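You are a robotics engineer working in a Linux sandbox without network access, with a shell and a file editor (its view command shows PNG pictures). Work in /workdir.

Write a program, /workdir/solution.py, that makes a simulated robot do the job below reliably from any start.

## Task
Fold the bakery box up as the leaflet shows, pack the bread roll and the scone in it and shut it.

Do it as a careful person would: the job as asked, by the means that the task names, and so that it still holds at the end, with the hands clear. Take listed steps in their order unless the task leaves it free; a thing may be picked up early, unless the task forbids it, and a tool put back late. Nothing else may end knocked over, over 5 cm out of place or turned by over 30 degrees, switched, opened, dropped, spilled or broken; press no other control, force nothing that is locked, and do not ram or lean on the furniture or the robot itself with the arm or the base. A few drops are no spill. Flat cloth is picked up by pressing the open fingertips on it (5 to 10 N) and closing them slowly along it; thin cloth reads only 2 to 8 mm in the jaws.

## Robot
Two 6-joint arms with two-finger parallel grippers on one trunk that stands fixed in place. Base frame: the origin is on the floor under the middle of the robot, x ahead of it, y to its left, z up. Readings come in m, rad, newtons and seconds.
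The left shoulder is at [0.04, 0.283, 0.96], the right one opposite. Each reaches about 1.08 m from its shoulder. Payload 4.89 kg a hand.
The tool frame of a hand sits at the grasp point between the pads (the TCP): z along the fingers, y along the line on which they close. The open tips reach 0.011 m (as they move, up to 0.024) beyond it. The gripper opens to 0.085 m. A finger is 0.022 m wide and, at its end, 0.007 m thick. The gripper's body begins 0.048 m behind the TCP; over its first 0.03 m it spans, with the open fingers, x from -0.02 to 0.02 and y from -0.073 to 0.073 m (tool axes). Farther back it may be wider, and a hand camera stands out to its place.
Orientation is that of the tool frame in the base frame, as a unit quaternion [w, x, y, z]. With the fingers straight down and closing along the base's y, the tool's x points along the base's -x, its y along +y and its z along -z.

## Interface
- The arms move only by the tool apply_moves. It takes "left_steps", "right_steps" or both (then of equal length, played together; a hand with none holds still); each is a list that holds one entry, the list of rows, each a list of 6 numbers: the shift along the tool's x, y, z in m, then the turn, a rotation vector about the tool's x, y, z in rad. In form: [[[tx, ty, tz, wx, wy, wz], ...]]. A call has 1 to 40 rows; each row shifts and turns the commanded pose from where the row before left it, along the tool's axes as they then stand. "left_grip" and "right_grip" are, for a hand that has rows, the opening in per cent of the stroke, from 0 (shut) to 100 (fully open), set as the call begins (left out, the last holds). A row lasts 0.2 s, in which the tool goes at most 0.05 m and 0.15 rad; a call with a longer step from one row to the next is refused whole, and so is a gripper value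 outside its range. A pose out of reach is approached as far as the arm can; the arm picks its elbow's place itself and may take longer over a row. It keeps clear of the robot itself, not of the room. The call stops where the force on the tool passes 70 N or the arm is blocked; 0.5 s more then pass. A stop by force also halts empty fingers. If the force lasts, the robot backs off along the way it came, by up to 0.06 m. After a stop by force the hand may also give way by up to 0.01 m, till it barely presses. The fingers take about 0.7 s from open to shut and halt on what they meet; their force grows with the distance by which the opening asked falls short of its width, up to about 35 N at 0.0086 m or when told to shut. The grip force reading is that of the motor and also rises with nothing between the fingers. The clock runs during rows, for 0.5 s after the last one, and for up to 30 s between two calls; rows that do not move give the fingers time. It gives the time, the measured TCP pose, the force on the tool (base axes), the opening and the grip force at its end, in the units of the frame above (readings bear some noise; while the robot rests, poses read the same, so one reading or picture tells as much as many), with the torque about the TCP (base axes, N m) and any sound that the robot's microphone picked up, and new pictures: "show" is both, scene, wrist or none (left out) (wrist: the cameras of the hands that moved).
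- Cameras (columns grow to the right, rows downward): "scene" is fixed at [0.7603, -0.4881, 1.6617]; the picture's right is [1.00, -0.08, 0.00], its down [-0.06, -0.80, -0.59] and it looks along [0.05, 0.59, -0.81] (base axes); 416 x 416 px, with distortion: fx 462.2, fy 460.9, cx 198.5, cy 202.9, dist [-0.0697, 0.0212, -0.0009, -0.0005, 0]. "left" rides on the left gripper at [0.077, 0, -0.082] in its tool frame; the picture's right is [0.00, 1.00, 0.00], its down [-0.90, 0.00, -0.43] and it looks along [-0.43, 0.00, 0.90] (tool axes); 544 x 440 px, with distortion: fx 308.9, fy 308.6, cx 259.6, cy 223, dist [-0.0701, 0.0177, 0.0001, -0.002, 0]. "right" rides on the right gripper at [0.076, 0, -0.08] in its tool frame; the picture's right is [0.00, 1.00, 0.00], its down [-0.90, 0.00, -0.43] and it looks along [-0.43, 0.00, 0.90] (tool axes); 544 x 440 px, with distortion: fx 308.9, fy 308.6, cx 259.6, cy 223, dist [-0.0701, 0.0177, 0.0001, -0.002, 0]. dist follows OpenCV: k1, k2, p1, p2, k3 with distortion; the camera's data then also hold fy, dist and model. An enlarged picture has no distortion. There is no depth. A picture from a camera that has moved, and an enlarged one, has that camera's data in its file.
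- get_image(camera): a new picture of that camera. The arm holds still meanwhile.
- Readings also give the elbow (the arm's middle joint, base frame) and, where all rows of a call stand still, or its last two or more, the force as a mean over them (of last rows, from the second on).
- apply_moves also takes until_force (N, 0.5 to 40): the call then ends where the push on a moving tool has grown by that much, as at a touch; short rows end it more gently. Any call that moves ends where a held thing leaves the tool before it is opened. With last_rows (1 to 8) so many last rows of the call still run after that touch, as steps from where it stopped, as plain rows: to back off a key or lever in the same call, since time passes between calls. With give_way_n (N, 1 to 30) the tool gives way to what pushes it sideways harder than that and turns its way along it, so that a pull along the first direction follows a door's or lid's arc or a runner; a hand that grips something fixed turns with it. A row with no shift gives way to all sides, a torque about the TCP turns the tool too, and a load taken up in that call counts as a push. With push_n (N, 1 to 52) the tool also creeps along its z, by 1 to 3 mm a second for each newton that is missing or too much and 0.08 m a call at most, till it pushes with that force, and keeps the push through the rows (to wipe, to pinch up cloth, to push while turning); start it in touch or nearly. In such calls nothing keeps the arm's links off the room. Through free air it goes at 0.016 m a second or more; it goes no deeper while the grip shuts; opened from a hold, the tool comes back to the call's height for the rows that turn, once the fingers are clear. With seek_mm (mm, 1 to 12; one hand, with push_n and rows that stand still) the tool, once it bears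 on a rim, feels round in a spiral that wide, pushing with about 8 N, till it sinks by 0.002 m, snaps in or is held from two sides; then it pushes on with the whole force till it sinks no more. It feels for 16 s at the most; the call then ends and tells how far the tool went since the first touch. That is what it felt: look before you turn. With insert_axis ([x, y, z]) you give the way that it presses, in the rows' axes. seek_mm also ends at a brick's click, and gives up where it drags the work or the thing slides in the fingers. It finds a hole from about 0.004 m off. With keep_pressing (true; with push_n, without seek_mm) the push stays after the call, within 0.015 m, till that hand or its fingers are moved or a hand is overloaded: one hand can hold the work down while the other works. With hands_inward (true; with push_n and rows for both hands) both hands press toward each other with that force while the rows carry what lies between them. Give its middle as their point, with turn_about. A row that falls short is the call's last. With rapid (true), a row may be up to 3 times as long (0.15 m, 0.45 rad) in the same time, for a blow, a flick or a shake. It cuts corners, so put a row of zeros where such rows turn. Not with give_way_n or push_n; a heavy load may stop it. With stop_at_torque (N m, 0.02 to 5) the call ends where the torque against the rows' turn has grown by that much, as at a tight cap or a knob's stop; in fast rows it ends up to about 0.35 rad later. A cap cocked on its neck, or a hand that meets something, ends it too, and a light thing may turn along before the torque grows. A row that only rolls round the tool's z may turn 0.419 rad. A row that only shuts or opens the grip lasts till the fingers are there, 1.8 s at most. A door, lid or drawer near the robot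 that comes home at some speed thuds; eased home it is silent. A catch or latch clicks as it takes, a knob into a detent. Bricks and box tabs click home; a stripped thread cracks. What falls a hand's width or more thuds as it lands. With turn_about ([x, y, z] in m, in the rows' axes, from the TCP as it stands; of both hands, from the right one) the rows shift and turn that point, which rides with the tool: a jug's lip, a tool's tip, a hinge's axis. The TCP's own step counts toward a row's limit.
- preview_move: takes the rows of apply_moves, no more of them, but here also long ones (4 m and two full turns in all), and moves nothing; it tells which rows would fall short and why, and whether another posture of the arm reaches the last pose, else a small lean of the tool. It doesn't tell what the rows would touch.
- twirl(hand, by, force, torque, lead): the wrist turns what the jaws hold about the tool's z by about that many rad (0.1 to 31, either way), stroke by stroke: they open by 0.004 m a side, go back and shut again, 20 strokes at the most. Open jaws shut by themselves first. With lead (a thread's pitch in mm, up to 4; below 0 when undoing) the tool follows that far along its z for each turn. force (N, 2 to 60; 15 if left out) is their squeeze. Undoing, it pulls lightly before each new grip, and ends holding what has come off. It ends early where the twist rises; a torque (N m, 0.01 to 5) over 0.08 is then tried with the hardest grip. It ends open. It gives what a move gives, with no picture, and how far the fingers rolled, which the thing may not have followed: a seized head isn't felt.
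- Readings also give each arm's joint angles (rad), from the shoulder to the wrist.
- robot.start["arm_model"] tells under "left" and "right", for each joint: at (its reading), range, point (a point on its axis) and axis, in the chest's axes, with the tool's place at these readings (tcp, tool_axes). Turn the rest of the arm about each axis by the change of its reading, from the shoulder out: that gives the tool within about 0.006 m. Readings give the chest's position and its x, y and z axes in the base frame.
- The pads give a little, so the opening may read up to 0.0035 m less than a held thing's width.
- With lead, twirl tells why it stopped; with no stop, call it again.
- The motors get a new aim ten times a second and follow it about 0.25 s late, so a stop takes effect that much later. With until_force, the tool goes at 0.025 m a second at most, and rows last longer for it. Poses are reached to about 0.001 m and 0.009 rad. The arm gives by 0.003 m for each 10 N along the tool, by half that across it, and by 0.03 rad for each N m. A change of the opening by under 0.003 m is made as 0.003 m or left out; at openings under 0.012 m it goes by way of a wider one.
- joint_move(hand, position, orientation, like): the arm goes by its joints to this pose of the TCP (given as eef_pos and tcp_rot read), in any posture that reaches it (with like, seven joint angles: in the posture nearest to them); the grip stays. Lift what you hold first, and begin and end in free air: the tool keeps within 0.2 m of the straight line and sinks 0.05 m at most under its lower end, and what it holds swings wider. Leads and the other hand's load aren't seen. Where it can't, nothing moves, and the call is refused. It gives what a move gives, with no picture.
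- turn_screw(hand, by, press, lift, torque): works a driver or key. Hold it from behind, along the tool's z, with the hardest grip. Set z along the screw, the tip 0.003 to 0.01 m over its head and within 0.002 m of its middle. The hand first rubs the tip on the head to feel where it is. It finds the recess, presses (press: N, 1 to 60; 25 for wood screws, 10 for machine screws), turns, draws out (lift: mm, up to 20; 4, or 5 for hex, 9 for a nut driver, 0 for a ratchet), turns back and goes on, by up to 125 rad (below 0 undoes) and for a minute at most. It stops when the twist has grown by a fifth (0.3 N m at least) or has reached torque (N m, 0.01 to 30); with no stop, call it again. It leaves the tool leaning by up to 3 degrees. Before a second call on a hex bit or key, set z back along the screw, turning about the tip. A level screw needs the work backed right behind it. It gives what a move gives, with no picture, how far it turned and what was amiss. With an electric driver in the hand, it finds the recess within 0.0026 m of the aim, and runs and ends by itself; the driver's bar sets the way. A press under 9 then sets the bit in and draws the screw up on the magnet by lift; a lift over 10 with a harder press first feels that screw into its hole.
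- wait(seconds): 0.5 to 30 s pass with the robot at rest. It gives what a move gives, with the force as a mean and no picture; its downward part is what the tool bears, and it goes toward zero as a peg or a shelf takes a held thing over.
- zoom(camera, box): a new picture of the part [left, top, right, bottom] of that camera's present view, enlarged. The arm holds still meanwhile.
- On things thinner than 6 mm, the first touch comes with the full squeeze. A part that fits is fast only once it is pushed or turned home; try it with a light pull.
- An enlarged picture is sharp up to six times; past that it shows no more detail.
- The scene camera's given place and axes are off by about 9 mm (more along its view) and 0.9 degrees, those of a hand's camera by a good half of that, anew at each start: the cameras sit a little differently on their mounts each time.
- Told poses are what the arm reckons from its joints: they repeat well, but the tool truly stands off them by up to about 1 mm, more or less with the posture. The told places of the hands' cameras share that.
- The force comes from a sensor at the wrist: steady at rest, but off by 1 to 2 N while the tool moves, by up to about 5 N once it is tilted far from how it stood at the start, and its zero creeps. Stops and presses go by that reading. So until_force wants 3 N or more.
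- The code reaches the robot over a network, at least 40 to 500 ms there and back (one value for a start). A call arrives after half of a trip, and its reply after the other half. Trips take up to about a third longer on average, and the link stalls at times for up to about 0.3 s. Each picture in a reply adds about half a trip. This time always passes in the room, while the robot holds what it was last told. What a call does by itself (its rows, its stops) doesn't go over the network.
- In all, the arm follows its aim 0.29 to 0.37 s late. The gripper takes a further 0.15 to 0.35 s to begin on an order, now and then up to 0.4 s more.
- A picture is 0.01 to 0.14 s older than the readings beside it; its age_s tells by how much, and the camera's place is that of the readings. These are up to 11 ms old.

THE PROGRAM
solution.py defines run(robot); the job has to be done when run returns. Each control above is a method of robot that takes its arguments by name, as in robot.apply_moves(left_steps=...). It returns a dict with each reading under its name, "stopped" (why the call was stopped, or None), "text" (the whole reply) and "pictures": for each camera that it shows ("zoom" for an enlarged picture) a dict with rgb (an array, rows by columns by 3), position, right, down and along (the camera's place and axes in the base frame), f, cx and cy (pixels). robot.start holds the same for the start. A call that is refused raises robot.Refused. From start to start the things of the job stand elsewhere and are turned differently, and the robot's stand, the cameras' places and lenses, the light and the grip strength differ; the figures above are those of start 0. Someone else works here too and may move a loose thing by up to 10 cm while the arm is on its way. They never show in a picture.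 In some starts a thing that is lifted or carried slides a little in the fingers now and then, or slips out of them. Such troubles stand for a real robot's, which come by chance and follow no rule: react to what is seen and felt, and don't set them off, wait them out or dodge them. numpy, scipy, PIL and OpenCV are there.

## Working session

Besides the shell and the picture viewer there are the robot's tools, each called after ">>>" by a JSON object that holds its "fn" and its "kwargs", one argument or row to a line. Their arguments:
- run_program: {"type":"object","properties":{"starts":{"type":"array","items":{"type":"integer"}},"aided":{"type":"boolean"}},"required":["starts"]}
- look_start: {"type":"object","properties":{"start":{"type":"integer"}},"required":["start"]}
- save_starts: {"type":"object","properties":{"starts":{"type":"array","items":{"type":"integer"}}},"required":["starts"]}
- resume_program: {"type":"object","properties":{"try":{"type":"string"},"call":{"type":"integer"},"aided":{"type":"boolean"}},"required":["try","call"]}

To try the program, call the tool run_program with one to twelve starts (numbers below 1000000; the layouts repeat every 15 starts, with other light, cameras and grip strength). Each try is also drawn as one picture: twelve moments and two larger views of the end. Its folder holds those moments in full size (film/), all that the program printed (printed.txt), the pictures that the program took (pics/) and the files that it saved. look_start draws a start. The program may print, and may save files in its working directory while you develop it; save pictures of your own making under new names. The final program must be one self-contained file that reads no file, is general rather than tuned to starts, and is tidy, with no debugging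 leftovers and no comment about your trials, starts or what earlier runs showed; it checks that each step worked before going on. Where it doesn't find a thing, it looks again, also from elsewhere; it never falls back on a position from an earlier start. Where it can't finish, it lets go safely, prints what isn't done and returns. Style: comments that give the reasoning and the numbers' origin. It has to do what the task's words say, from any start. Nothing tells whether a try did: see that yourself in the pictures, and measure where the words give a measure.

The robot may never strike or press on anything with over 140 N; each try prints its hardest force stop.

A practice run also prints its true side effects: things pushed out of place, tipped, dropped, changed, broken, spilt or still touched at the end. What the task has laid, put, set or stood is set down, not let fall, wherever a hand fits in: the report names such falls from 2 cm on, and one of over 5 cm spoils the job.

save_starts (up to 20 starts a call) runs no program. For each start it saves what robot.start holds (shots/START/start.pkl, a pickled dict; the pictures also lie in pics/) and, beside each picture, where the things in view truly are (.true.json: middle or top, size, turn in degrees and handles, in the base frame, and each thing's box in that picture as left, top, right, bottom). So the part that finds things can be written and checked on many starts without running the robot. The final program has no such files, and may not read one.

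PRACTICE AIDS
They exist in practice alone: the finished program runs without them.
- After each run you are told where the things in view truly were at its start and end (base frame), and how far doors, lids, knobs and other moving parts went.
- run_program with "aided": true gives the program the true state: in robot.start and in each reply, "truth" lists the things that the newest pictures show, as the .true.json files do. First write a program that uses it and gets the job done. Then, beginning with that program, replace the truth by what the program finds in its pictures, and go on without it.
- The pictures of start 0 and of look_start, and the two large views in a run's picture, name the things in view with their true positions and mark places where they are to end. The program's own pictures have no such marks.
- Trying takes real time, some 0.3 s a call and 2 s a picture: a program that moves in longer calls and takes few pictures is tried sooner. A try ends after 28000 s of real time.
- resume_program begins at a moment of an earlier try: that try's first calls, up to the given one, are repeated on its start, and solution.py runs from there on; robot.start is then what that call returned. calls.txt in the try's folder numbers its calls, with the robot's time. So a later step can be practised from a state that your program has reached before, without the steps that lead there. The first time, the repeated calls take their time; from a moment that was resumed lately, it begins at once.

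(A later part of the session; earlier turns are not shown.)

```bash
cd /workdir; cat src/e_job.py
```

```text
# ---------------------------------------------------------------------- the job

class Job:
    def __init__(self, robot):
        self.hands = Hands(robot)
        self.mounts = {hand: np.eye(4) for hand in NAME}  # true camera poses against the told ones
        self.angles = {}     # the creases, as last seen or expected
        self.edge = None     # the table's front edge, and the view that it is taken from
        self.edge_view = None
        self.walls = []      # planes that the arms keep behind
        self.pastries = []   # where those that aren't packed were last seen
        self.table_felt = False
        self.lead = RIGHT    # the hand that takes the first part in a stage
        self.stand = None    # the blank's place for folding, in the edge's frame
        self.berth = None    # the box's place for packing and shutting
        self.packed = []

    @property
    def box(self):
        return self.hands.frame

    def strain(self, hand, T):
        return self.hands.arm[hand].strain(T, self.walls)

    # ------------------------------------------------------------------ looking

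    def picture(self, hand):
        reply = self.hands.note(self.hands.robot.get_image(camera=NAME[hand]))
        return View(reply['pictures'][NAME[hand]], self.hands.opening(hand), self.mounts[hand])

    def look(self, hand, target, distance, headings, slants=(0, 10, 20, 30, 45), height=220):
        """A picture of a point of the base frame, from the first of these
        directions that the arm takes comfortably."""
        poses = [eye(target, distance, heading, slant) for slant in slants for heading in headings]
        best = min(range(len(poses)), key=lambda i: self.strain(hand, poses[i]) + 0.5 * i / len(poses))
        self.hands.reach(hand, inv(self.box) @ poses[best], height, grip=85)
        self.hands.grip(hand, 85)
        return self.picture(hand)

    def look_at_box(self, hand, distance=340, turn=0, slants=(8, 18, 30, 40), aim=(0, 30, 0)):
        self.park(-hand)
        heading = yaw_of(self.box) + 90 + turn
        return self.look(hand, carry(self.box, aim), distance, (heading, heading + hand * 30), slants)

    def park(self, hand):
        """Out of the way, beside the box and above the open lid's wings."""
        x, y, z = self.box[:3, 3]
        spots = [pose((np.clip(x - 80, 440, 540), y - hand * aside, z + 250), axes(-Z, -X)) for aside in (340, 300, 260)]
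        spot = min(spots, key=lambda spot: self.strain(hand, spot))
        if gap(spot, self.hands.told[hand])[0] > 60:
            self.hands.reach(hand, inv(self.box) @ spot, 220, grip=85)

    def survey(self):
        """Find the blank, the table and the pastries."""
        hands = self.hands
        # The hands start some 0.3 m above the work; from 0.15 m higher a camera takes in half the table.
        level = np.mean([hands.told[hand][2, 3] for hand in NAME]) - 280
        for ahead in (650, 800, 500):
            hands.frame = flat_pose(ahead, 0, level, 0)
            views = [self.look(hand, np.array([ahead, -hand * 230, level]), 500, (0,), (10, 20, 30), 350)
                     for hand in NAME]
            score, box = max((search_card([view], {}, shift(hands.frame, z=z), 400, range(0, 360, 6))
                              for view in views for z in range(-100, 101, 25)), key=lambda found: found[0])
            if score > 0.33:
                break
        else:
            raise Trouble('the blank is nowhere to be seen')
        hands.frame, _ = fit(views, lambda x: (box @ flat_pose(*x), {}), np.array([20, 20, 30, 5]), WIDE_SPANS)
        self.find_table(views)
        self.find_both_pastries(views)

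    def find_table(self, views):
        """Its front edge: roughly from the first views, then from right above it."""
        centre = self.box[:3, 3]
        edges = [find_edge(view, centre) for view in views]
        for rough in [edge for edge in edges if edge is not None] + [flat_pose(*centre - 150 * X, -90)]:
            target = carry(rough, (carry(inv(rough), centre)[0], 120, 0))
            hand = LEFT if target[1] > 0 else RIGHT
            self.park(-hand)
            view = self.look(hand, target, 400, yaw_of(rough) + 90 + np.array([0, 30, -30, 60, -60]), (8, 13))
            self.edge, self.edge_view = find_edge(view, centre), view
            if self.edge is not None and carry(inv(self.edge), view.camera[:3, 3])[1] > 0:
                break
        else:
            raise Trouble("the table's edge is not to be seen")
        # A wall may stand at either end of the table, unless the robot itself is there.
        for side, end in zip((LEFT, RIGHT), table_ends(views + [view], self.edge)):
            normal = side * self.edge[:3, 0]
            offset = normal @ carry(self.edge, end * X)
            if offset > normal @ self.hands.arm[side].points[0] + 100:
                self.walls.append((normal, offset))

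    def find_both_pastries(self, views):
        """Their rough places; the table is searched till two have shown."""
        middle = carry(inv(self.edge), self.box[:3, 3])[0]
        spots = [(RIGHT, 330, 220), (LEFT, -330, 220), (RIGHT, 200, 380), (LEFT, -200, 380)]
        for hand, along, depth in spots:
            target = carry(self.edge, (middle + along, depth, 30))
            self.park(-hand)
            view = self.look(hand, target, 420, (yaw_of(self.edge) + 90, 0), (10, 25, 35, 45))
            for place in find_pastries(view, target, 330):
                on_table = 20 < carry(inv(self.edge), place)[1] < 500
                if on_table and all(np.linalg.norm(place - known) > 45 for known in self.pastries):
                    self.pastries.append(place)
            if len(self.pastries) >= 2:
                del self.pastries[2:]
                return
        raise Trouble('the two pastries are not to be seen')

    def locate(self, view, moved=()):
        """Take the box's pose and its creases' angles from a view, if it shows them."""
        box, angles, share = read_box(view, self.box, self.angles, moved)
        score = 0
        if share < 0.75:  # it may be further off than that search reaches
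            score, rough = search_card([view], self.angles, self.box, 130, range(-60, 61, 4))
            box, angles, share = max((box, angles, share), read_box(view, rough, self.angles, moved),
                                     key=lambda found: found[2])
        # A flat blank's silhouette is proof enough, which helps till the cameras are calibrated.
        if share < 0.58 and not self.angles and score > 0.33:
            box, share = rough, 1
        if share >= 0.58:
            self.hands.frame, self.angles = box, angles
        return share >= 0.58

    def check(self, hand, *moved):
        """Look at the box after the creases `moved` were worked on; if need be from elsewhere."""
        for hand, distance, turn in ((hand, 340, 0), (hand, 380, hand * 50), (-hand, 440, 0)):
            if self.locate(self.look_at_box(hand, distance, turn), moved):
                return
        raise Trouble('the box is not to be made out')

    def calibrate(self):
        """The cameras sit some 5 mm and 0.5 degrees off their told poses, which is 10 mm on
        the table. Views of the flat blank from three sides only agree once that is undone."""
        views = {}
        for hand in (LEFT, RIGHT):
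            views[hand] = []
            for turn, distance in ((-65, 400), (65, 400), (0, 330)):
                views[hand].append(self.look_at_box(hand, distance, turn, (5, 15, 25, 35), (0, 70, 0)))
        self.locate(views[RIGHT][-1])
        box = self.box

        def model(x):
            for hand, error in zip(NAME, x[3:].reshape(2, 6)):
                self.mounts[hand][:] = pose(error[:3], cv2.Rodrigues(error[3:] * DEG)[0])
            return box @ flat_pose(x[0], x[1], 0, x[2]), {}

        scales = np.array([15, 15, 2] + [5, 5, 5, 0.6, 0.6, 0.6] * 2)
        self.hands.frame, _ = fit(views[LEFT] + views[RIGHT], model, scales, WIDE_SPANS)
        edge = find_edge(self.edge_view, self.box[:3, 3])
        if edge is not None:
            self.edge = edge

    # ----------------------------------------------------------- moving the box

    def room(self, box):
        """How far the card keeps from the pastries' board, whose corners lie 75 mm from them."""
        points = rim(box, self.angles)[:, None, :2]
        return np.linalg.norm(points - np.array(self.pastries)[:, :2], axis=2).min() - 75

    def choose_place(self, reach, leads, stands):
        """Where the arms take a stage's poses best: the place in the edge's frame, with
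        one of the given (depth, turn), and which hand is to lead."""
        here = carry(inv(self.edge), self.box[:3, 3])[0]
        poses = {lead: reach(lead) for lead in leads}

        def cost(choice):
            box = self.edge @ choice[0]
            distance, turn = gap(box, self.box)
            return (sum(self.strain(hand, box @ T) for hand, T in poses[choice[1]])
                    + max(0, 1 - self.room(box) / 40) ** 2 + distance / 2000 + turn / 200)

        def best(middle, offsets):
            return min(((flat_pose(middle + along, depth, 0, turn), lead)
                        for along in offsets for depth, turn in stands for lead in leads), key=cost)

        return best(best(here, range(-180, 181, 90))[0][0, 3], (0, -25, 25, -50, 50))

    def drag_path(self, goal):
        """Poses of the box on its way to the goal: by way of a point that keeps it off
        the board, and without swinging it further back, where the leaflet stands."""
        def depth(box):
            return carry(inv(self.edge), rim(box, self.angles))[:, 1].max()

        def leg(start, end):
            # Two fingertips turn the box only while it slides, by a degree in 4 mm. Where
            # the way is too short for that, they go round small circles as well.
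            distance, angle = gap(start, end)
            laps = np.ceil(4 * angle / (2 * np.pi * 12)) if distance < 4 * angle - 4 else 0
            return [pose(self.edge[:3, :3] @ (12 * Y - rot(Z, 360 * laps * t) @ (12 * Y))) @ blend(start, end, t)
                    for t in np.linspace(0, 1, int(10 * laps or 6) + 1)[1:]]

        room, limit = min(15, self.room(self.box), self.room(goal)), max(depth(self.box), depth(goal))

        def cost(way):
            return (max(room - self.room(box) for box in way) + max(depth(box) - limit for box in way) / 2
                    + sum(gap(*step)[0] for step in zip([self.box] + way, way)) / 50)

        vias = [pose(blend(self.box, goal, moved)[:3, 3] + aside * self.edge[:3, 0],
                     blend(self.box, goal, turned)[:3, :3])
                for moved in (0.5, 0, 1) for turned in (0.5, 0, 1) for aside in (0, -50, 50)]
        return min([leg(self.box, goal)] + [leg(self.box, via) + leg(via, goal) for via in vias], key=cost)

    def drag(self, goal):
        """Two fingertips press on the floor with about 15 N, which holds better
        on card than card does on the table, and slide the box."""
        hands, flat = self.hands, not self.angles
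        opening, spot = (76, 10 * Y) if flat else (56, -8 * Y)
        # The tips lose about 6 % of the way and a quarter of the turn by slipping.
        wanted = inv(self.box) @ goal
        beyond = flat_pose(*1.06 * wanted[:3, 3], 1.3 * yaw_of(wanted) + np.clip(yaw_of(wanted), -0.7, 0.7))
        moves = [inv(self.box) @ box for box in self.drag_path(self.box @ beyond)]
        grips = [(hand, tip(spot + CARD * Z, rot(Z, turn) @ DOWN, opening))
                 for turn in ((0, 180) if flat else (0,)) for hand in (RIGHT, LEFT)]
        hand, press = min(grips, key=lambda grip: round(sum(
            self.strain(grip[0], shift(self.box @ move @ grip[1], z=z))
            for move in (np.eye(4), moves[len(moves) // 2], moves[-1]) for z in (0, 140)), 1))
        self.park(-hand)
        hands.reach(hand, shift(press, z=90), 150, grip=opening)
        if not self.table_felt:
            self.feel_table(hand, press)
        press = shift(press, z=-6)
        hands.go(hand, shift(press, z=12), step=25)
        hands.go(hand, press, step=5, rest=1)
        hands.go(hand, *[move @ press for move in moves], step=10, turn=2.5, rest=1)
        hands.go(hand, shift(moves[-1] @ press, z=20), step=10)
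        hands.frame = self.box @ wanted
        return hand

    def feel_down(self, hand, start, depth):
        """Lower the hand till it touches. Returns the tool's pose at which the touch begins."""
        hands = self.hands
        hands.go(hand, start, step=25, rest=3)
        free = hands.force(hand)[2]
        if hands.go(hand, shift(start, z=-depth), step=2.5, until=3):
            return None
        hands.go(hand, shift(hands.aim(hand), z=-1), rest=3)
        return shift(hands.at(hand), z=(hands.force(hand)[2] - free) / 30)

    def feel_table(self, hand, press):
        touched = self.feel_down(hand, shift(press, z=25), 55)
        if touched is None:
            raise Trouble('the table is not where it was seen')
        error = touched[2, 3] - press[2, 3]
        self.hands.frame, self.edge = shift(self.box, z=error), shift(self.edge, z=error)
        self.table_felt = True

    def lies_at(self, place, along, across):
        """Whether the flat blank's ends would lie within `along` and `across` the
        edge of where they do at `place`, which is given in the edge's frame."""
        ends = np.array([-190 * X, 190 * X])
        return np.all(np.abs(carry(inv(self.edge @ place) @ self.box, ends) - ends)[:, :2] < (along, across))

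    def bring_to(self, place, along, across):
        for _ in range(6):
            if self.lies_at(place, along, across):
                return
            goal = self.edge @ place
            self.check(self.drag(blend(self.box, goal, 75 / max(75, gap(self.box, goal)[1]))))
        raise Trouble('the box does not slide to where it is wanted')

    def set_up(self):
        if self.stand is None:
            # The hand whose shoulder lies more in front of the box leads.
            self.lead = LEFT if yaw_of(self.edge) < -105 else RIGHT
            place, _ = self.choose_place(body_reach, [self.lead], [(OVERHANG, 0)])
            spot = carry(self.edge, place[:3, 3])
            # The blank stays well on the table till the cameras can be trusted.
            self.bring_to(shift(place, y=40), 35, 30)
            self.calibrate()
            self.stand = pose((carry(inv(self.edge), spot)[0], OVERHANG, 0))
        self.bring_to(self.stand, 20, 4.5)

    def at_edge(self):
        """Each step draws the blank a mm or two toward the robot, which does no harm."""
        return self.stand is not None and self.lies_at(shift(self.stand, y=-2), 40, 12)

    # -------------------------------------------------------- folding the body

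    def swing(self, hand, kind, start, end, others=lambda angle: {}):
        steps = np.linspace(start, end, 2 + int(abs(end - start) / 7))
        self.hands.go(hand, *[push(hand, kind, angle, others(angle)) for angle in steps], step=10, rest=2)
< truncated lines 285-324 >
...= self.hands, self.lead
        start = push(hand, 'front', 0)
        hands.reach(hand, shift(start, hand * 60, -32, 110), 110, grip=0)
        self.press(-hand, side_pin, 9, 50)
        hands.go(hand, shift(start, 0, -32, 60), shift(start, 0, -32, -28), shift(start, 0, -5, -28))
        hands.go(hand, start, step=8, rest=2)
        self.swing(hand, 'front', 0, 150)
        hands.wait(12)
        self.swing(hand, 'front', 150, 70)
        self.angles.update({'front': 85, ('front ear', LEFT): -7, ('front ear', RIGHT): -7})
        hands.go(hand, shift(hands.aim(hand), 0, -15, 60), shift(hands.aim(hand), hand * 80, -15, 80))
        self.check(-hand, 'front')

    def hold_side(self, hand):
        self.press(hand, straddle, 9, 30)

    def leave_side(self, hand):
        self.hands.rise(hand, 110)
        self.hands.go(hand, shift(self.hands.aim(hand), hand * 90))

    def ear(self, hand, kind):
        hands, wall = self.hands, kind.split()[0]

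        def walls(angle):
            # On a wall that leans inward the ear would scrape the floor and catch
            # in the slot, so the finger takes it along a rising path.
            return {wall: np.interp(angle, (0, 70), (self.angles[wall], min(self.angles[wall], 74)))}

        hands.reach(hand, beside_ear(hand, kind, walls(0), 30), 120, grip=0)
        hands.go(hand, beside_ear(hand, kind, walls(0), 0), push(hand, kind, 0, walls(0)), step=15)
        self.swing(hand, kind, 0, 152, walls)
        hands.wait(5)
        self.swing(hand, kind, 152, 65, walls)
        self.angles[kind, hand] = 88
        hands.go(hand, back_off(hands.aim(hand), 70))

    def straighten(self, hand, kind):
        """Bending the ears lets the walls sag outward. A wall under 84 degrees
        holds its ears so high that a side can't roll over them."""
        hands, start = self.hands, min(self.angles[kind], 82) - 20
        x, y, z = {'front': (20, -30, 50), 'back': (110, 10, 30)}[kind]
        away = shift(push(hand, kind, start), hand * x, y, z)
        hands.reach(hand, away, 120, grip=0)
        hands.go(hand, push(hand, kind, start))
        self.swing(hand, kind, start, 95)
        hands.wait(3)
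        self.swing(hand, kind, 95, start)
        self.angles[kind] = 85
        hands.go(hand, away, shift(away, hand * 190 - away[0, 3], -away[1, 3], 40))  # round the lid's wing

    def raise_side(self, hand):
        """Lift the side by its overhanging corner, push it up against the ears
        and roll the inner wall over them."""
        hands, start = self.hands, under_side(hand, 0, -44, 35, 8)
        hands.reach(hand, shift(start, hand * 30), 110, grip=0)
        hands.go(hand, start, step=10, rest=1)
        lift = [(10, -44, 35, 8), (20, -44, 37, 8), (28, -40, 40, 6), (37, -20, 43, 3)]
        hands.go(hand, *[under_side(hand, *key) for key in lift], behind_side(hand, 45, 0, 28, 45, 0), step=10, rest=1)
        hands.go(hand, behind_side(hand, 50, 0, 28, 45, 48), grip=48, step=8, rest=2)
        over = [(60, 0, 32, 45), (75, 0, 36, 45), (90, 0, 38, 45), (90, 15, 38, 45), (90, 30, 36, 45),
                (90, 45, 34, 45), (90, 60, 32, 45), (90, 75, 30, 45), (90, 90, 29, 45), (90, 100, 31, 40),
                (90, 110, 35, 35), (90, 122, 42, 25)]
        hands.go(hand, *[behind_side(hand, *key, 48) for key in over], step=8, rest=2)

    def catch_side(self, hand):
        """A side that didn't lock stands half up. The outer finger pushes it
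        upright before the inner one rolls it over the ears again."""
        hands = self.hands
        hands.reach(hand, cupping(hand, 165, 40), 120, grip=85)
        hands.go(hand, cupping(hand, 135, 16), cupping(hand, 100, 18), cupping(hand, 83, 22), step=8, rest=1)
        for roll, outward in ((75, 40), (95, 38), (110, 33), (122, 25)):
            around, opening = around_side(hand, roll, outward)
            hands.go(hand, around, grip=opening, step=4, turn=3, rest=3)

    def lock_side(self, hand):
        """Pinch the double wall shut. The pads then wipe the inner wall down,
        which seats the wall's top on the ears and the tab in its slot."""
        hands, clicks = self.hands, self.hands.clicks
        for roll, outward in ((135, 20), (145, 15), (155, 10), (165, 5), (173, 0), (180, 0)):
            around, opening = around_side(hand, roll, outward)
            hands.go(hand, around, grip=opening, step=4, turn=3, rest=3)
        hands.go(hand, shift(around, z=-8), step=2, rest=2)
        hands.grip(hand, 3)
        self.angles.update(side_angles(hand, 90, 180), front=89, back=89)
        hands.grip(hand, 30)
        hands.rise(hand, 105)
        if hands.clicks == clicks:  # the tab is over its slot; 12 N on the wall's top send it home
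            self.press(hand, on_top, 5, 0, 0)
            hands.rise(hand, 105)

    def fold_ears(self, hand):
        self.hold_side(-hand)
        for kind in ('back ear', 'front ear'):
            if self.angles[kind, hand] < 72:
                self.ear(hand, kind)
        self.hands.rise(-hand, 110)
        self.check(hand, *UPRIGHT, *EARS)

    def square_walls(self):
        for hand, kind in ((-self.lead, 'back'), (self.lead, 'front')):
            if self.angles[kind] < 84:
                self.hold_side(-hand)
                self.straighten(hand, kind)
                self.leave_side(-hand)
        self.check(-self.lead, *UPRIGHT, *EARS)

    def fold_side(self, hand):
        self.hold_side(-hand)
        if self.bent(('outer', hand), 20):
            self.catch_side(hand)
        else:
            self.raise_side(hand)
        self.lock_side(hand)
        self.hands.rise(-hand, 110)
        self.check(hand, *UPRIGHT, *side_angles(hand, 0, 0))

    def bent(self, crease, angle):
        return self.angles.get(crease, 0) > angle

    def locked(self, side):
        """A side that isn't locked springs back to about 50 degrees."""
        return self.bent(('outer', side), 78) and sum(self.angles[name] for name in side_angles(side, 0, 0)) > 240

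    # ------------------------------------------------------------------ packing

    def grasp_axes(self, hand, place, other):
        """Axes to take a pastry with: as upright as the arm's reach allows, and with
        the fingers clear of the other pastry. Also how far they lean."""
        def cost(choice):
            forward, heading = choice
            R = rot(Z, heading - 90) @ tilted(RIGHT, 0, forward)
            crowded = 0 if other is None else max(
                0, 52 - min(np.linalg.norm((place + side * 46 * R[:, 1] - other)[:2]) for side in (-1, 1)))
            return (sum(self.strain(hand, tip(place + z * Z, R, 60)) for z in (-10, 70))
                    + forward / 30 + abs(heading) / 300 + crowded / 8)

        forward, heading = min(((f, h) for f in (0, 8, 16, 24, 32) for h in range(-75, 76, 15)), key=cost)
        return rot(Z, heading - 90) @ tilted(RIGHT, 0, forward), forward

    def sight_pastry(self, hand, place):
        view = self.look(hand, place, 210, (0, 50, -50, 100, -100, 150, -150), (0, 12, 25), 150)
        found = find_pastries(view, place, 130)
        return min(found, key=lambda spot: np.linalg.norm(spot - place))

    def pack(self, spot, turn):
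        hands = self.hands
        place = self.pastries.pop()
        hand = RIGHT if carry(inv(self.box), place)[0] > 0 else LEFT
        self.park(hand)
        place = self.sight_pastry(hand, place)
        R, forward = self.grasp_axes(hand, place, self.pastries[0] if self.pastries else None)
        R, place = self.box[:3, :3].T @ R, carry(inv(self.box), place)
        low = 11 * np.sin(forward * DEG)

        def over(z):
            return tip((*place[:2], z + low), R, 52)

        hands.reach(hand, over(90), 130, grip=80)
        self.picture(hand)
        touched = self.feel_down(hand, over(25), 45)
        support = touched[2, 3] - tip((0, 0, low), R, 80)[2, 3]
        hands.go(hand, over(support + 14), step=10)
        opening = 64
        hands.grip(hand, opening)
        while hands.squeeze(hand) < 0.5 and opening > 40:
            opening -= 3.1
            hands.grip(hand, opening)
        opening -= 3.1
        hands.grip(hand, opening)
        hands.go(hand, over(92), step=12, rest=3, carrying=True)
        self.picture(hand)
        R = rot(Z, turn) @ tilted(RIGHT, 0, forward)
        if abs(place[0]) < 190 and place[1] > 20:  # round the open lid
            hands.go(hand, shift(over(92), hand * 190 - place[0]), step=25, carrying=True)
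        hands.travel(hand, tip((hand * 190, 20, 92 + low), R, 52), step=25, carrying=True)
        hands.go(hand, tip((*spot, 92 + low), R, 52), step=25, rest=2, carrying=True)
        self.picture(hand)
        hands.go(hand, tip((*spot, 22 + low), R, 52), step=15, carrying=True)
        hands.go(hand, tip((*spot, CARD + 14 + low), R, 52), step=3, rest=2, carrying=True)
        hands.grip(hand, opening + 10)
        hands.go(hand, shift(hands.aim(hand), z=70), step=15)
        self.check(hand)
        self.packed.append(spot)

    # ---------------------------------------------------------- shutting the lid

    def hold_lid(self, hand, outward):
        """The open fingers come down over the lid, which leans back, draw it upright
        and pinch it 20 mm below the flap's crease."""
        hands = self.hands

        def at(height, y):
            return astride_lid(hand, height, y, outward)

        hands.reach(hand, at(155, 35), 225, grip=80)
        hands.go(hand, at(120, 35), at(105, 25), step=25)
        hands.go(hand, at(105, -8), at(80, -8), grip=22, step=12)
        self.angles.update(LID_UP)
        hands.go(hand, at(80, 0), grip=0, rest=3)

    def wing(self, hand):
        hands = self.hands
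        entry = push(hand, 'wing', 0, LID_UP, clear=14)
        hands.reach(hand, shift(entry, hand * 40), 190, grip=0)
        hands.go(hand, entry, push(hand, 'wing', 0, LID_UP))
        self.swing(hand, 'wing', 0, 163, lambda angle: LID_UP)
        hands.wait(5)
        self.swing(hand, 'wing', 163, 70, lambda angle: LID_UP)
        self.angles['wing', hand] = 95
        hands.go(hand, back_off(hands.aim(hand), 70))

    def let_lid_go(self, hand):
        self.hands.grip(hand, 40)
        self.hands.go(hand, shift(self.hands.aim(hand), z=80), step=25)
        self.angles.update(lid=-14)

    def hold_rim(self, hand):
        self.hands.reach(hand, shift(on_rim(hand, 30), hand * 25), 0, grip=50)
        self.hands.go(hand, on_rim(hand, 4), step=15)
        self.hands.go(hand, on_rim(hand, -7), step=4, rest=1)

    def flap(self, hand):
        """The hand that holds the lid slides up onto the flap and turns it over. The flap is
        left at about 60 degrees: its spring against the front wall is what keeps the lid shut."""
        hands = self.hands
        hands.grip(hand, 6)
        hands.go(hand, astride_flap(hand, 0, 0), step=15)
        hands.go(hand, *[astride_flap(hand, -30 * t, 112 * t) for t in np.linspace(0, 1, 15)], rest=1)
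        hands.wait(4)
        hands.go(hand, *[astride_flap(hand, -30 + 14 * t, 112 - 50 * t) for t in np.linspace(0, 1, 7)])
        self.angles.update(flap=62, lid=-13)
        hands.grip(hand, 30)
        hands.go(hand, back_off(hands.aim(hand), 50))

    def tuck(self, hand):
        """A finger wipes the lid forward, slides over its crease and bends the flap to
        110 degrees, so that it points into the box; the other finger pushes the lid home."""
        hands = self.hands
        hands.travel(hand, wiping(hand, 40, 205), grip=TUCK_OPENING)
        hands.go(hand, wiping(hand, 102, 200), wiping(hand, 102, 132))
        hands.go(hand, wiping(hand, 60, 134), wiping(hand, 20, 132), step=12, rest=1)
        hands.go(hand, wiping(hand, -15, 126), on_flap(hand, 46, 62, 20, -8), step=10, rest=1)
        hands.go(hand, *[on_flap(hand, 46 + 6 * t, 62 + 48 * t, 20 + 5 * t, -8 + 25 * t)
                         for t in np.linspace(0, 1, 8)], step=8, rest=1)
        hands.go(hand, *[on_lid(hand, lid, lid - 35) for lid in np.linspace(53, 70, 8)], step=6, rest=1)
        hands.go(hand, *[on_lid(hand, *key) for key in ((72, 24), (76, 12), (83, 3), (90, -2))],
                 step=6, turn=4, rest=1)
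        hands.go(hand, shift(hands.aim(hand), z=-3), rest=1)
        hands.wait(12)
        self.angles.update(lid=90, flap=90)
        hands.go(hand, shift(hands.aim(hand), z=40), step=5, rest=3)

    def first_wing(self):
        hand = self.lead
        self.park(hand)
        self.hold_lid(-hand, 25)
        self.wing(hand)
        self.let_lid_go(-hand)
        self.check(-hand, 'lid', ('wing', hand))

    def shut(self):
        hand = self.lead
        self.park(-hand)
        self.hold_lid(hand, 0)
        self.wing(-hand)
        self.hold_rim(-hand)
        self.flap(hand)
        self.tuck(hand)
        self.hands.go(-hand, on_rim(-hand, 40), step=10)
        self.check(hand, 'lid')
        self.park(hand)

    def move_in(self):
        stands = [(62, 0), (100, 0), (95, 15), (95, -15), (120, 30), (120, -30)]
        self.berth, self.lead = self.choose_place(lid_reach, (RIGHT, LEFT), stands)
        self.bring_to(self.berth, 22, 18)

    def plan(self):
        """The steps in the leaflet's order: what each is to achieve, whether that is so
        by what was last seen, and how it is done. A step that has come undone, such as
        an ear that has sprung back, is thereby taken up again."""
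        lead, body = self.lead, self.locked(LEFT) and self.locked(RIGHT)
        sides_begun = any(self.bent(('outer', side), 20) for side in NAME)
        steps = [('find the blank and the pastries', self.edge is not None and self.pastries + self.packed, self.survey),
                 ("draw the blank to the table's edge", body or self.at_edge(), self.set_up),
                 ('fold the back wall up', self.bent('back', 62), self.back_wall),
                 ('fold the front wall up', self.bent('front', 62), self.front_wall)]
        steps += [(f'fold the {NAME[side]} ears in', self.bent(('outer', side), 20) or all(
            self.bent(ear, 72) for ear in EARS if ear[1] == side), partial(self.fold_ears, side)) for side in (lead, -lead)]
        steps += [('set the walls square', sides_begun or all(self.bent(wall, 80) for wall in UPRIGHT), self.square_walls)]
        steps += [(f'lock the {NAME[side]} side wall', self.locked(side), partial(self.fold_side, side))
                  for side in (lead, -lead)]
        return steps + [
            ('slide the box back onto the table', self.berth is not None, self.move_in),
            ('pack one pastry', len(self.packed) > 0, partial(self.pack, (-28, 14), 0)),
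            ('pack the other pastry', len(self.packed) > 1, partial(self.pack, (31, -4), 22)),
            ("fold the lid's first wing in", self.bent(('wing', lead), 86) or self.bent('lid', 85), self.first_wing),
            ('shut the lid', self.bent('lid', 85), self.shut)]
```

```bash
cd /workdir; sed -n 270,320p src/e_job.py; cat src/b_robot.py
```

```text
            # The blank stays well on the table till the cameras can be trusted.
            self.bring_to(shift(place, y=40), 35, 30)
            self.calibrate()
            self.stand = pose((carry(inv(self.edge), spot)[0], OVERHANG, 0))
        self.bring_to(self.stand, 20, 4.5)

    def at_edge(self):
        """Each step draws the blank a mm or two toward the robot, which does no harm."""
        return self.stand is not None and self.lies_at(shift(self.stand, y=-2), 40, 12)

    # -------------------------------------------------------- folding the body

    def swing(self, hand, kind, start, end, others=lambda angle: {}):
        steps = np.linspace(start, end, 2 + int(abs(end - start) / 7))
        self.hands.go(hand, *[push(hand, kind, angle, others(angle)) for angle in steps], step=10, rest=2)

    def press(self, hand, where, depth, opening, height=110):
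        """Bring the tips over where(hand, 0) and press them down by `depth`."""
        if self.hands.aim(-hand)[2, 3] > 170:  # it has just had a look
            self.park(-hand)
        self.hands.reach(hand, where(hand, 20), height, grip=opening)
        self.hands.go(hand, where(hand, 5), where(hand, -depth), step=6, rest=1)

    def back_wall(self):
        """The back wall lies on the table, out of a finger's reach. One hand rocks
        the blank over the edge, the other goes in behind the wall and keeps it up
        while the floor is laid down again."""
        hands, holder, hand = self.hands, self.lead, -self.lead
        entry = push(hand, 'back', 0, rock=45, clear=20)
        self.press(holder, clamp, 5, 62)
        hands.reach(hand, back_off(entry, 110), 0, grip=0)
        hands.go(holder, *[clamp(holder, -5, rock) for rock in np.linspace(0, 45, 12)], step=4, rest=2)
        hands.go(hand, entry, push(hand, 'back', 0, rock=45, clear=9), step=20, rest=2)
        rocks = np.linspace(45, 0, 13)
        hands.together({holder: [clamp(holder, rock / 15 - 8, rock) for rock in rocks],
                        hand: [push(hand, 'back', 70 * (1 - rock / 45), rock=rock) for rock in rocks]}, rest=2)
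        # The clamp is in the wall's way from 85 degrees on. A first set lets the
        # wall stand while the holder changes to a flatter hold.
        self.swing(hand, 'back', 70, 82)
        hands.wait(5)
        self.swing(hand, 'back', 82, 55)
        hands.go(hand, push(hand, 'back', 45, clear=14))
        hands.go(holder, clamp(holder, 30))
        self.press(holder, low_pin, 9, 68, 0)
        self.swing(hand, 'back', 55, 155)
        hands.wait(12)
        self.swing(hand, 'back', 155, 80)
        self.angles.update({'back': 83, 'lid': -16, ('back ear', LEFT): -7, ('back ear', RIGHT): -7})
        hands.go(hand, shift(hands.aim(hand), hand * 100, 10, 40))
        hands.go(holder, low_pin(holder, 15))
        self.check(holder, 'back', 'lid')


# --------------------------------------------------------------------- the arms

class Arm:
    """Kinematics of one arm, to judge poses before they are asked for."""
    JOINTS = [0, 1, 3, 4, 5, 6]  # the readings' third joint is fixed

    def __init__(self, start, hand):
        model, chest = start['arm_model'][NAME[hand]], np.array(start['chest position'])
        self.home, self.range = (np.array(model[key])[self.JOINTS] for key in ('at', 'range'))
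        self.points = (np.array(model['point'])[self.JOINTS] + chest) * 1000
        self.axes = np.array([unit(axis) for axis in np.array(model['axis'])[self.JOINTS]])
        self.tool = pose((model['tcp'] + chest) * 1000, axes(model['tool_axes'][2], np.array(model['tool_axes'][0])))

    def forward(self, q):
        """The tool's pose, and the joints' places and axes, at the angles q."""
        M, points, directions = np.eye(4), [], []
        for point, axis, angle in zip(self.points, self.axes, q - self.home):
            M = M @ hinge(point, axis, angle / DEG)
            points.append(carry(M, point))
            directions.append(M[:3, :3] @ axis)
        return M @ self.tool, np.array(points), np.array(directions)

    def solve(self, T):
        """Joint angles for a tool pose in the arm's starting posture, and what
        is missed (mm, with a turn counted at a lever of 300 mm)."""
        q = self.home.copy()
        for _ in range(40):
            now, points, directions = self.forward(q)
            miss = np.r_[T[:3, 3] - now[:3, 3], 300 * now[:3, :3] @ turn_between(now, T)]
            if np.linalg.norm(miss) < 0.2:
                break
            J = np.r_[np.cross(directions, now[:3, 3] - points).T, 300 * directions.T]
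            step = J.T @ np.linalg.solve(J @ J.T + 100 * np.eye(6), miss)
            q += step * min(1, 0.5 / np.abs(step).max())
            q[:5] = np.clip(q[:5], *self.range[:5].T)
            q[5] = (q[5] + np.pi) % (2 * np.pi) - np.pi
        return q, np.linalg.norm(miss)

    def strain(self, T, walls=()):
        """0 for a comfortable pose, about 1 for one on the verge of failing:
        the elbow nearly straight or folded, the wrist near its end or its
        singular posture, or the forearm near the trunk or a wall."""
        q, miss = self.solve(T)
        if miss > 1:
            return 10
        points = self.forward(q)[1][2:]
        # The robot keeps its wrists about 70 mm from the part of its trunk at x < 160, z < 780.
        trunk = np.hypot(np.maximum(points[:, 0] - 160, 0), np.maximum(points[:, 2] - 780, 0)).min()
        # The links and their housings reach 45 mm from the joints.
        room = min((offset - (points @ normal).max() - 45 for normal, offset in walls), default=np.inf)
        over = [(40 - q[2] / DEG) / 25, (q[2] / DEG - 150) / 14, (abs(q[5]) / DEG - 155) / 18,
                (0.55 - abs(np.sin(q[4]))) / 0.3, (110 - trunk) / 45, (60 - room) / 45]
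        return np.sum(np.maximum(over, 0) ** 2)


class Hands:
    """Moves the hands through poses given in `frame` (the box's pose in the
    base frame) and keeps track of what they were last told."""

    def __init__(self, robot):
        self.robot = robot
        self.reading = robot.start
        self.arm = {hand: Arm(robot.start, hand) for hand in NAME}
        self.frame = np.eye(4)
        self.told = {hand: self.measured(hand) for hand in NAME}
        self.clicks = 0

    def note(self, reply):
        if 'left_eef_pos' in reply:
            self.reading = reply
        self.clicks += 'click' in str(reply.get('heard'))
        return reply

    def measured(self, hand):
        w, x, y, z = self.reading[NAME[hand] + '_tcp_rot']
        return pose(np.array(self.reading[NAME[hand] + '_eef_pos']) * 1000,
                    Rotation.from_quat([x, y, z, w]).as_matrix())

    def at(self, hand):
        return inv(self.frame) @ self.measured(hand)

    def aim(self, hand):
        return inv(self.frame) @ self.told[hand]

    def force(self, hand):
        key = NAME[hand] + '_mean force'
        return self.frame[:3, :3].T @ self.reading.get(key, self.reading[NAME[hand] + '_contact_force'])

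    def opening(self, hand):
        return self.reading[NAME[hand] + '_gripper_width'] * 1000

    def squeeze(self, hand):
        return self.reading[NAME[hand] + '_finger_force']

    def wait(self, seconds):
        self.note(self.robot.wait(seconds=seconds))

    def rows(self, paths, step, turn):
        """The hands' paths, cut into rows of at most `step` and `turn` that
        pass the waypoints together."""
        rows = {hand: [self.told[hand]] for hand in paths}
        for i in range(max(map(len, paths.values()))):
            legs = {hand: (rows[hand][-1], path[min(i, len(path) - 1)]) for hand, path in paths.items()}
            count = int(max(np.max(np.divide(gap(*leg), (step, turn))) for leg in legs.values()) + 0.999) or 1
            for hand, leg in legs.items():
                rows[hand] += [blend(*leg, (k + 1) / count) for k in range(count)]
        return {hand: poses[1:] for hand, poses in rows.items()}

    def together(self, paths, step=40, turn=7.5, grips=None, rest=0, until=None, carrying=False):
        """Play {hand: poses}, then stand still for `rest` rows. Returns False
        where the move ends early, at a touch of `until` N or because what is
        being carried is lost."""
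        paths = {hand: [self.frame @ T for T in path] for hand, path in paths.items()}
        rows = {hand: poses + poses[-1:] * rest for hand, poses in self.rows(paths, step, turn).items()}
        hitches = 0
        while any(rows.values()):
            call = {'until_force': until} if until else {}
            for hand, poses in rows.items():
                steps = [inv(A) @ B for A, B in zip([self.told[hand]] + poses, poses[:40])]
                call[NAME[hand] + '_steps'] = [[[*map(float, S[:3, 3] / 1000), *map(float, turn_between(np.eye(4), S))]
                                                for S in steps]]
                if grips and hand in grips:
                    call[NAME[hand] + '_grip'] = float(np.clip(grips[hand] / 0.85, 0, 100))
                self.told[hand] = poses[:40][-1]
            stopped = self.note(self.robot.apply_moves(**call))['stopped']
            if not stopped:
                rows = {hand: poses[40:] for hand, poses in rows.items()}
                continue
            # A stop sets both hands' aims to where they stand.
            meant, self.told = self.told, {hand: self.measured(hand) for hand in NAME}
            let_go = 'left the tool' in stopped
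            if (let_go and carrying) or (until and 'as much as was asked' in stopped):
                return False
            hitches += 1
            if not let_go or hitches > 3:
                raise Trouble(stopped)
            # Card that leaves the fingertips stops the call as well. That is meant to
            # happen, so go on from there, with the other hand pressing as before.
            done = int(stopped.split('row ')[1].split()[0]) - 1
            rows = self.rows({hand: rows[hand][done:] if hand in rows else [meant[hand]] for hand in NAME},
                             step + 1, turn + 0.5)
        for hand in paths:
            distance, angle = gap(self.measured(hand), self.told[hand])
            if distance > 3 + np.linalg.norm(self.force(hand)) / 2 or angle > 10:
                self.told[hand] = self.measured(hand)  # an arm that falls short takes its aim with it
            if distance > 25 or angle > 10:
                raise Trouble(f'the {NAME[hand]} hand falls {distance:.0f} mm short of a pose')
        return True

    def go(self, hand, *path, grip=None, **how):
        return self.together({hand: path}, grips=None if grip is None else {hand: grip}, **how)

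    def grip(self, hand, opening, **how):
        return self.go(hand, self.aim(hand), grip=opening, rest=5, **how)

    def rise(self, hand, height):
        if self.aim(hand)[2, 3] < height - 1:
            self.go(hand, shift(self.aim(hand), z=height - self.aim(hand)[2, 3]))

    def travel(self, hand, goal, **how):
        """Straight through free air. The tool turns as it would if the joints
        went evenly, so that the wrist never has to pass its end."""
        arm, start = self.arm[hand], self.aim(hand)
        q0 = np.array(self.reading[NAME[hand] + '_joint angles'])[Arm.JOINTS]
        q1, miss = arm.solve(self.frame @ goal)
        if miss > 1:
            raise Trouble(f'a pose is out of the {NAME[hand]} arm\'s reach')
        count = int(np.abs(q1 - q0)[3:].max() / 0.5) + 1
        path = [pose(blend(start, goal, t)[:3, 3], self.frame[:3, :3].T @ arm.forward(q0 + (q1 - q0) * t)[0][:3, :3])
                for t in np.arange(1, count) / count]
        return self.go(hand, *path, goal, **how)

    def reach(self, hand, goal, height, **how):
        """Up to `height`, across and down to the goal."""
        self.rise(hand, height)
        self.travel(hand, shift(goal, z=max(0, height - goal[2, 3])), **how)
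        if goal[2, 3] < height:
            self.go(hand, goal)
```

```bash
cd /workdir; cat src/a_geometry.py src/d_poses.py
```

```text
"""Fold the bakery box, pack the bread roll and the scone in it and shut it.

Lengths are in mm and angles in degrees. The box frame has its origin on the
table under the middle of the box's floor, X to the box's right, Y toward the
lid and Z up. A hand is LEFT or RIGHT, which is also the sign of X on its side,
so that one routine serves both sides.

Flat card can't be pinched off a table, so the blank is drawn to the table's
front edge, where a finger gets under it. A crease keeps only about 0.6 of the
angle at which it is held, so each panel is bent well past square and held
there for some seconds before the next one is started.
"""
from functools import partial

import cv2
import numpy as np
from scipy.optimize import least_squares
from scipy.spatial.distance import cdist
from scipy.spatial.transform import Rotation

LEFT, RIGHT = -1, 1
NAME = {LEFT: 'left', RIGHT: 'right'}
DEG = np.pi / 180
X, Y, Z = np.eye(3)


class Trouble(Exception):
    """The job can't go on; the text says why."""


# ---------------------------------------------------------------- rigid motions

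def unit(v):
    return np.asarray(v, float) / np.linalg.norm(v)


def pose(p=(0, 0, 0), R=np.eye(3)):
    T = np.eye(4)
    T[:3, :3], T[:3, 3] = R, p
    return T


def rot(axis, angle):
    return cv2.Rodrigues(unit(axis) * angle * DEG)[0]


def hinge(point, axis, angle):
    R = rot(axis, angle)
    return pose(point - R @ point, R)


def flat_pose(x, y, z, yaw):
    return pose((x, y, z), rot(Z, yaw))


def yaw_of(T):
    return np.arctan2(T[1, 0], T[0, 0]) / DEG


def inv(T):
    return pose(-T[:3, :3].T @ T[:3, 3], T[:3, :3].T)


def carry(T, points):
    return np.asarray(points, float) @ T[:3, :3].T + T[:3, 3]


def shift(T, x=0, y=0, z=0):
    return pose((x, y, z)) @ T


def back_off(T, distance):
    """The tool pose T, drawn back along its fingers."""
    return T @ pose((0, 0, -distance))


def axes(z, x):
    """The rotation with this z axis and its x axis as near to x as may be."""
    z = unit(z)
    x = unit(x - z * np.dot(x, z))
    return np.stack([x, np.cross(z, x), z], 1)


def turn_between(A, B):
    return Rotation.from_matrix(A[:3, :3].T @ B[:3, :3]).as_rotvec()


def blend(A, B, t):
    return pose(A[:3, 3] * (1 - t) + B[:3, 3] * t, A[:3, :3] @ cv2.Rodrigues(turn_between(A, B) * t)[0])


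def gap(A, B):
    """Distance and angle between two poses."""
    return np.linalg.norm(A[:3, 3] - B[:3, 3]), np.linalg.norm(turn_between(A, B)) / DEG


# -------------------------------------------------------------------- the blank

CARD = 1.5      # thickness of the card
WALL = 54       # height of the walls
LID_Y = 105.1   # crease between back wall and lid, on the flat blank
FLAP_Y = 204.9  # crease between lid and tuck flap
INNER_X = 139.5  # crease where a side's inner wall begins


def blank_panels():
    """Name -> (parent, point on the crease, its direction, outline), traced
    from a picture of the flat blank. Parents come before their children; the
    panels that exist on both sides are named (kind, side)."""
    def whole(half):
        return half + [(-x, y) for x, y in half[::-1]]

    panels = {
        'floor': (None, None, None, whole([(80.7, -51), (80.7, 51)])),
        'front': ('floor', -51 * Y, -X, whole([(0.1, -94), (7.8, -97.2), (11, -105), (78.4, -105), (78.4, -51)])),
        'back': ('floor', 51 * Y, X, whole([(78.4, 51), (78.4, LID_Y)])),
        'lid': ('back', LID_Y * Y, X, whole([(72.6, LID_Y), (72.6, FLAP_Y)])),
        'flap': ('lid', FLAP_Y * Y, X, whole([(68, FLAP_Y), (68, 232.7), (65.5, 242.7), (58, 250), (48, 252.7)]))}
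    ear = [(78.4, 53.3), (121, 53.3), (125, 57), (125, 87.7), (100, 102), (78.4, 103.3)]
    for side in (LEFT, RIGHT):
        for kind, parent, outline in (
                ('front ear', 'front', [(x, -y) for x, y in ear]),
                ('back ear', 'back', ear),
                ('outer', 'floor', [(80.7, -52), (134.7, -52), (134.7, 52), (80.7, 52)]),
                ('top', ('outer', side), [(134.7, -49), (INNER_X, -49), (INNER_X, 49), (134.7, 49)]),
                ('inner', ('top', side), [(INNER_X, -48.7), (191.3, -45.8), (191.3, 45.8), (INNER_X, 48.7)]),
                ('wing', 'lid', [(72.6, 106.5), (81, 108.6), (88, 112), (95.7, 118), (106, 129.7), (118, 148.5),
                                 (118, 183.3), (72.6, 199)])):
            panels[kind, side] = (parent, side * outline[0][0] * X, -side * Y, [(side * x, y) for x, y in outline])
    return panels


PANELS = blank_panels()
OUTLINE = {name: np.c_[panel[3], np.zeros(len(panel[3]))] for name, panel in PANELS.items()}


def folded(angles):
    """Where each panel's flat coordinates lie in the box frame (z = 0 is the
    middle of the card, the outer face is below), for these crease angles."""
    place = {'floor': pose(CARD / 2 * Z)}
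    for name, (parent, point, axis, _) in PANELS.items():
        if parent:
            place[name] = place[parent] @ hinge(point, axis, angles.get(name, 0))
    return place


def side_angles(side, outer, roll):
    """A side wall stood up by `outer`, its inner wall rolled over by `roll`."""
    return {('outer', side): outer, ('top', side): roll / 2, ('inner', side): roll / 2}


# ------------------------------------------------------------------ the fingers

def tip_length(opening):
    """How far the tips reach beyond the TCP; the fingers swing on an arc."""
    return np.interp(opening, [0, 17, 34, 51, 68, 85], [24.2, 24.6, 23.4, 21, 17.2, 11.1])


def tip(point, R, opening=0, at=(0, 0, 0)):
    """Tool pose that puts the spot `at` of the fingertips' plane on `point`."""
    return pose(point - R @ (at + tip_length(opening) * Z), R)


def lean(side, body, camera=-Y):
    """Tool axes with the gripper's body lying toward `body` from the tips and
    its camera toward `camera`; both are given for the right side."""
    mirror = np.array([side, 1, 1])
    return axes(-mirror * body, mirror * camera)


def touch(panel, spot, R, opening=0, fingers=(-1, 1), clear=0):
    """Tool pose whose fingertip meets the outer face of a panel, over the flat
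    point `spot`. A tip is 22 x 7 mm and thickens to 13 mm from 6 mm up."""
    corners = np.array([(a * x, f * (opening / 2 + y), z) for f in fingers for a in (-1, 1)
                        for x, y, z in ((11, 0, 0), (11, 7, 0), (7, 13, -6))])
    middle = np.mean(fingers) * (opening / 2 + 3.5) * Y
    depth = ((corners - middle) @ R.T @ panel[:3, 2]).max()
    return tip(carry(panel, [*spot, -CARD / 2 - depth - clear]), R, opening, middle)


DOWN = lean(RIGHT, Z)  # fingers down, closing along X, camera on the side away from the lid


# ------------------------------------------------------- where the fingers go
# The leans were chosen with the gripper's outline so that nothing but a
# fingertip meets the card. A negative height is a press: the arm gives by
# 1 mm for about 2.5 N.

OVERHANG = 22  # while the body is folded, the table's edge lies this far in front of the box's middle
UPRIGHT = {'front': 85, 'back': 83}  # where the walls come to rest after their first bend
EARS = [(kind, side) for kind in ('back ear', 'front ear') for side in NAME]
LID_UP = {'back': 90, 'lid': 0}      # the lid, while it is held

# A shut hand pushes a panel round. Per crease angle: the spot on the panel,
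# where the gripper's body lies from there and where its camera does.
PUSHES = {
    'back': [(45, (45, 91), (0.71, 0.48, 0.5), (0, -0.7, 0.7)),
             (65, (45, 93), (0.71, 0.46, 0.52), (0, -0.9, 0.4)),
             (90, (45, 93), (0.68, 0.4, 0.6), -Y),
             (120, (45, 93), (0.62, 0.35, 0.7), -Y),
             (146, (45, 93), (0.66, 0.25, 0.7), -Y)],
    'front': [(0, (40, -90), (0, -0.55, 0.83), X),
              (45, (40, -90), (0.05, -0.55, 0.83), X),
              (90, (45, -93), (0.25, -0.4, 0.88), X),
              (146, (48, -93), (0.45, -0.2, 0.87), X)],
    'front ear': [(0, (108, -66), (0.3, -0.28, 0.91), -Y),
                  (160, (108, -66), (0.35, -0.2, 0.91), -Y)],
    'back ear': [(0, (112, 67), (0.6, -0.15, 0.78), (1, -0.3, 0)),
                 (90, (110, 65), (0.56, -0.2, 0.8), -Y),
                 (160, (108, 65), (0.42, -0.3, 0.85), -Y)],
    'wing': [(0, (104, 163), (0.8, -0.1, 0.59), -Y),
             (90, (104, 163), (0.8, -0.25, 0.55), -Y),
             (165, (104, 163), (0.6, -0.6, 0.53), -Y)]}


def rocked(angle):
    """The blank, tipped forward over the table's edge."""
    return hinge(-OVERHANG * Y, X, angle)


def push(hand, kind, angle, others={}, rock=0, clear=0):
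    """The shut fingers against a panel that stands at `angle`."""
    keys = np.array([np.hstack(key) for key in PUSHES[kind]])
    key = np.array([np.interp(angle + rock, keys[:, 0], column) for column in keys.T])
    name = kind if kind in PANELS else (kind, hand)
    panel = rocked(rock) @ folded({**others, name: angle})[name]
    return touch(panel, (hand * key[1], key[2]), lean(hand, key[3:6], key[6:9]), clear=clear)


def beside_ear(hand, kind, walls, outward):
    """The shut fingers 20 mm off an ear's outer face, and `outward` of the spot to be pushed."""
    return shift(push(hand, kind, 0, walls), hand * outward, 20 if kind == 'back ear' else -20)


def tilted(hand, outward=0, forward=0, camera=-Y):
    """Tool axes that lean to the hand's own side and toward the front wall."""
    return lean(hand, (np.tan(outward * DEG), -np.tan(forward * DEG), 1), camera)


def clamp(hand, height, rock=0):
    """The tips on the floor, one each side of the table's edge, 62 mm apart:
    turning them about the edge rocks the blank."""
    return rocked(rock) @ tip((hand * 20, -10, CARD + height), tilted(hand, 20, camera=-X), 62, -11 * X)


def low_pin(hand, height):
    """The tips, 68 mm apart, holding the floor down from under the back wall's sweep."""
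    return tip((0, -3, CARD + height), tilted(hand, 0, 45), 68, 11 * X)


def side_pin(hand, height):
    """The tips, 50 mm apart, holding the floor down beside the front wall's sweep."""
    return tip((hand * 42, 10, CARD + height), tilted(hand, 0, 10), 50, 11 * X)


def straddle(hand, height):
    """The tips, 30 mm apart, holding the box down either side of a side crease."""
    return tip((hand * 78.3, -5, CARD + height), tilted(hand, 0, 5.7), 30, 11 * X)


def under_side(hand, angle, y, outward, forward):
    """The shut fingers under a side panel's front corner, which overhangs the
    table. It rides on their flank, 33 mm above the tips."""
    return tip((hand * (74.5 + 111.3 * np.cos(angle * DEG)), y, 111.3 * np.sin(angle * DEG) - 33),
               tilted(hand, outward, forward))


def behind_side(hand, outer, roll, radius, outward, opening):
    """One fingertip against the inner wall, `radius` from its crease."""
    panel = folded(side_angles(hand, outer, roll))['inner', hand]
    return touch(panel, (hand * (INNER_X + radius), 0), tilted(hand, outward), opening, fingers=(hand,))


def around_side(hand, roll, outward):
    """Pose and opening with one pad on the rolled-over inner wall, 41 mm from
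    its crease, and the other 1 mm off the outer wall."""
    spot = carry(folded(side_angles(hand, 90, roll))['inner', hand], (hand * (INNER_X + 41), 0, -CARD / 2))
    opening = (82.45 - hand * spot[0]) / np.cos(outward * DEG)
    return tip(spot, tilted(hand, outward), opening, hand * opening / 2 * Y), opening


def cupping(hand, x, z):
    """The open jaws round a side that has sprung back half way, by the outer fingertip."""
    return tip((hand * x, 0, z), tilted(hand, 40), 85, -hand * 42.5 * Y)


def on_top(hand, height):
    """The shut fingers on the middle of a side wall's top."""
    return tip((hand * 78, 0, CARD + WALL + height), DOWN)


def astride_lid(hand, height, y, outward):
    """The fingers either side of the upright lid, `height` above its crease."""
    return tip((hand * (25 + outward / 5), 51 + y, CARD / 2 + WALL + height + outward / 12),
               tilted(hand, outward, camera=X))


def astride_flap(hand, lid, flap):
    """The fingers, 6 mm apart, either side of the flap, from its far end."""
    panel = folded({**LID_UP, 'lid': lid, 'flap': flap})['flap']
    return tip(carry(panel, (hand * 25, FLAP_Y + 16, 0)), axes(-panel[:3, 1], hand * X), 6)


def on_rim(hand, height):
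    """The tips, 50 mm apart, on a side wall's top. Leaning out by 28 degrees
    keeps the gripper out of the flap's way."""
    return tip((hand * 76.5, -10, 58 + height), tilted(hand, 28, camera=X), 50, -11 * X)


TUCK_OPENING = 30


def tucking(hand, forward):
    """Axes of the hand that shuts the lid, and the sign of its front finger."""
    R = tilted(hand, 0, forward, X)
    return R, -np.sign(R[1, 1])


def wiping(hand, y, z):
    R, front = tucking(hand, 0)
    return tip((hand * 20, y, z), R, TUCK_OPENING, front * (TUCK_OPENING / 2 + 3.5) * Y)


def on_flap(hand, lid, flap, radius, forward):
    """The front finger on the flap's outer face, `radius` from its crease."""
    R, front = tucking(hand, forward)
    panel = folded({**LID_UP, 'lid': lid, 'flap': flap})['flap']
    return touch(panel, (hand * 20, FLAP_Y + radius), R, TUCK_OPENING, fingers=(front,))


def on_lid(hand, lid, forward):
    """The back finger on the lid, 25 mm from the flap's crease."""
    R, front = tucking(hand, forward)
    spot = carry(folded({**LID_UP, 'lid': lid})['lid'], (hand * 20, FLAP_Y - 25, -CARD / 2))
    return tip(spot, R, TUCK_OPENING, -front * TUCK_OPENING / 2 * Y)


def body_reach(lead):
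    """The poses that ask most of the arms while the body is folded."""
    poses = [(-lead, back_off(push(-lead, 'back', 0, rock=45, clear=20), 110)), (lead, clamp(lead, -5, 45)),
             (lead, shift(push(lead, 'front', 0), 0, -32, -28))]
    for hand in NAME:
        poses += [(hand, shift(beside_ear(hand, kind, UPRIGHT, 30), z=60)) for kind in ('back ear', 'front ear')]
        poses += [(hand, shift(under_side(hand, 0, -44, 35, 8), hand * 30))]
    return poses


def lid_reach(lead):
    """The same while the lid is shut by the hand `lead`."""
    poses = [(-lead, astride_lid(-lead, 155, 35, 25)), (lead, astride_lid(lead, 155, 35, 0)),
             (lead, astride_flap(lead, -30, 112)), (lead, wiping(lead, 102, 200))]
    for hand in NAME:
        poses += [(hand, shift(push(hand, 'wing', 0, LID_UP, clear=14), hand * 40)),
                  (hand, back_off(push(hand, 'wing', 70, LID_UP), 70))]
    return poses
```

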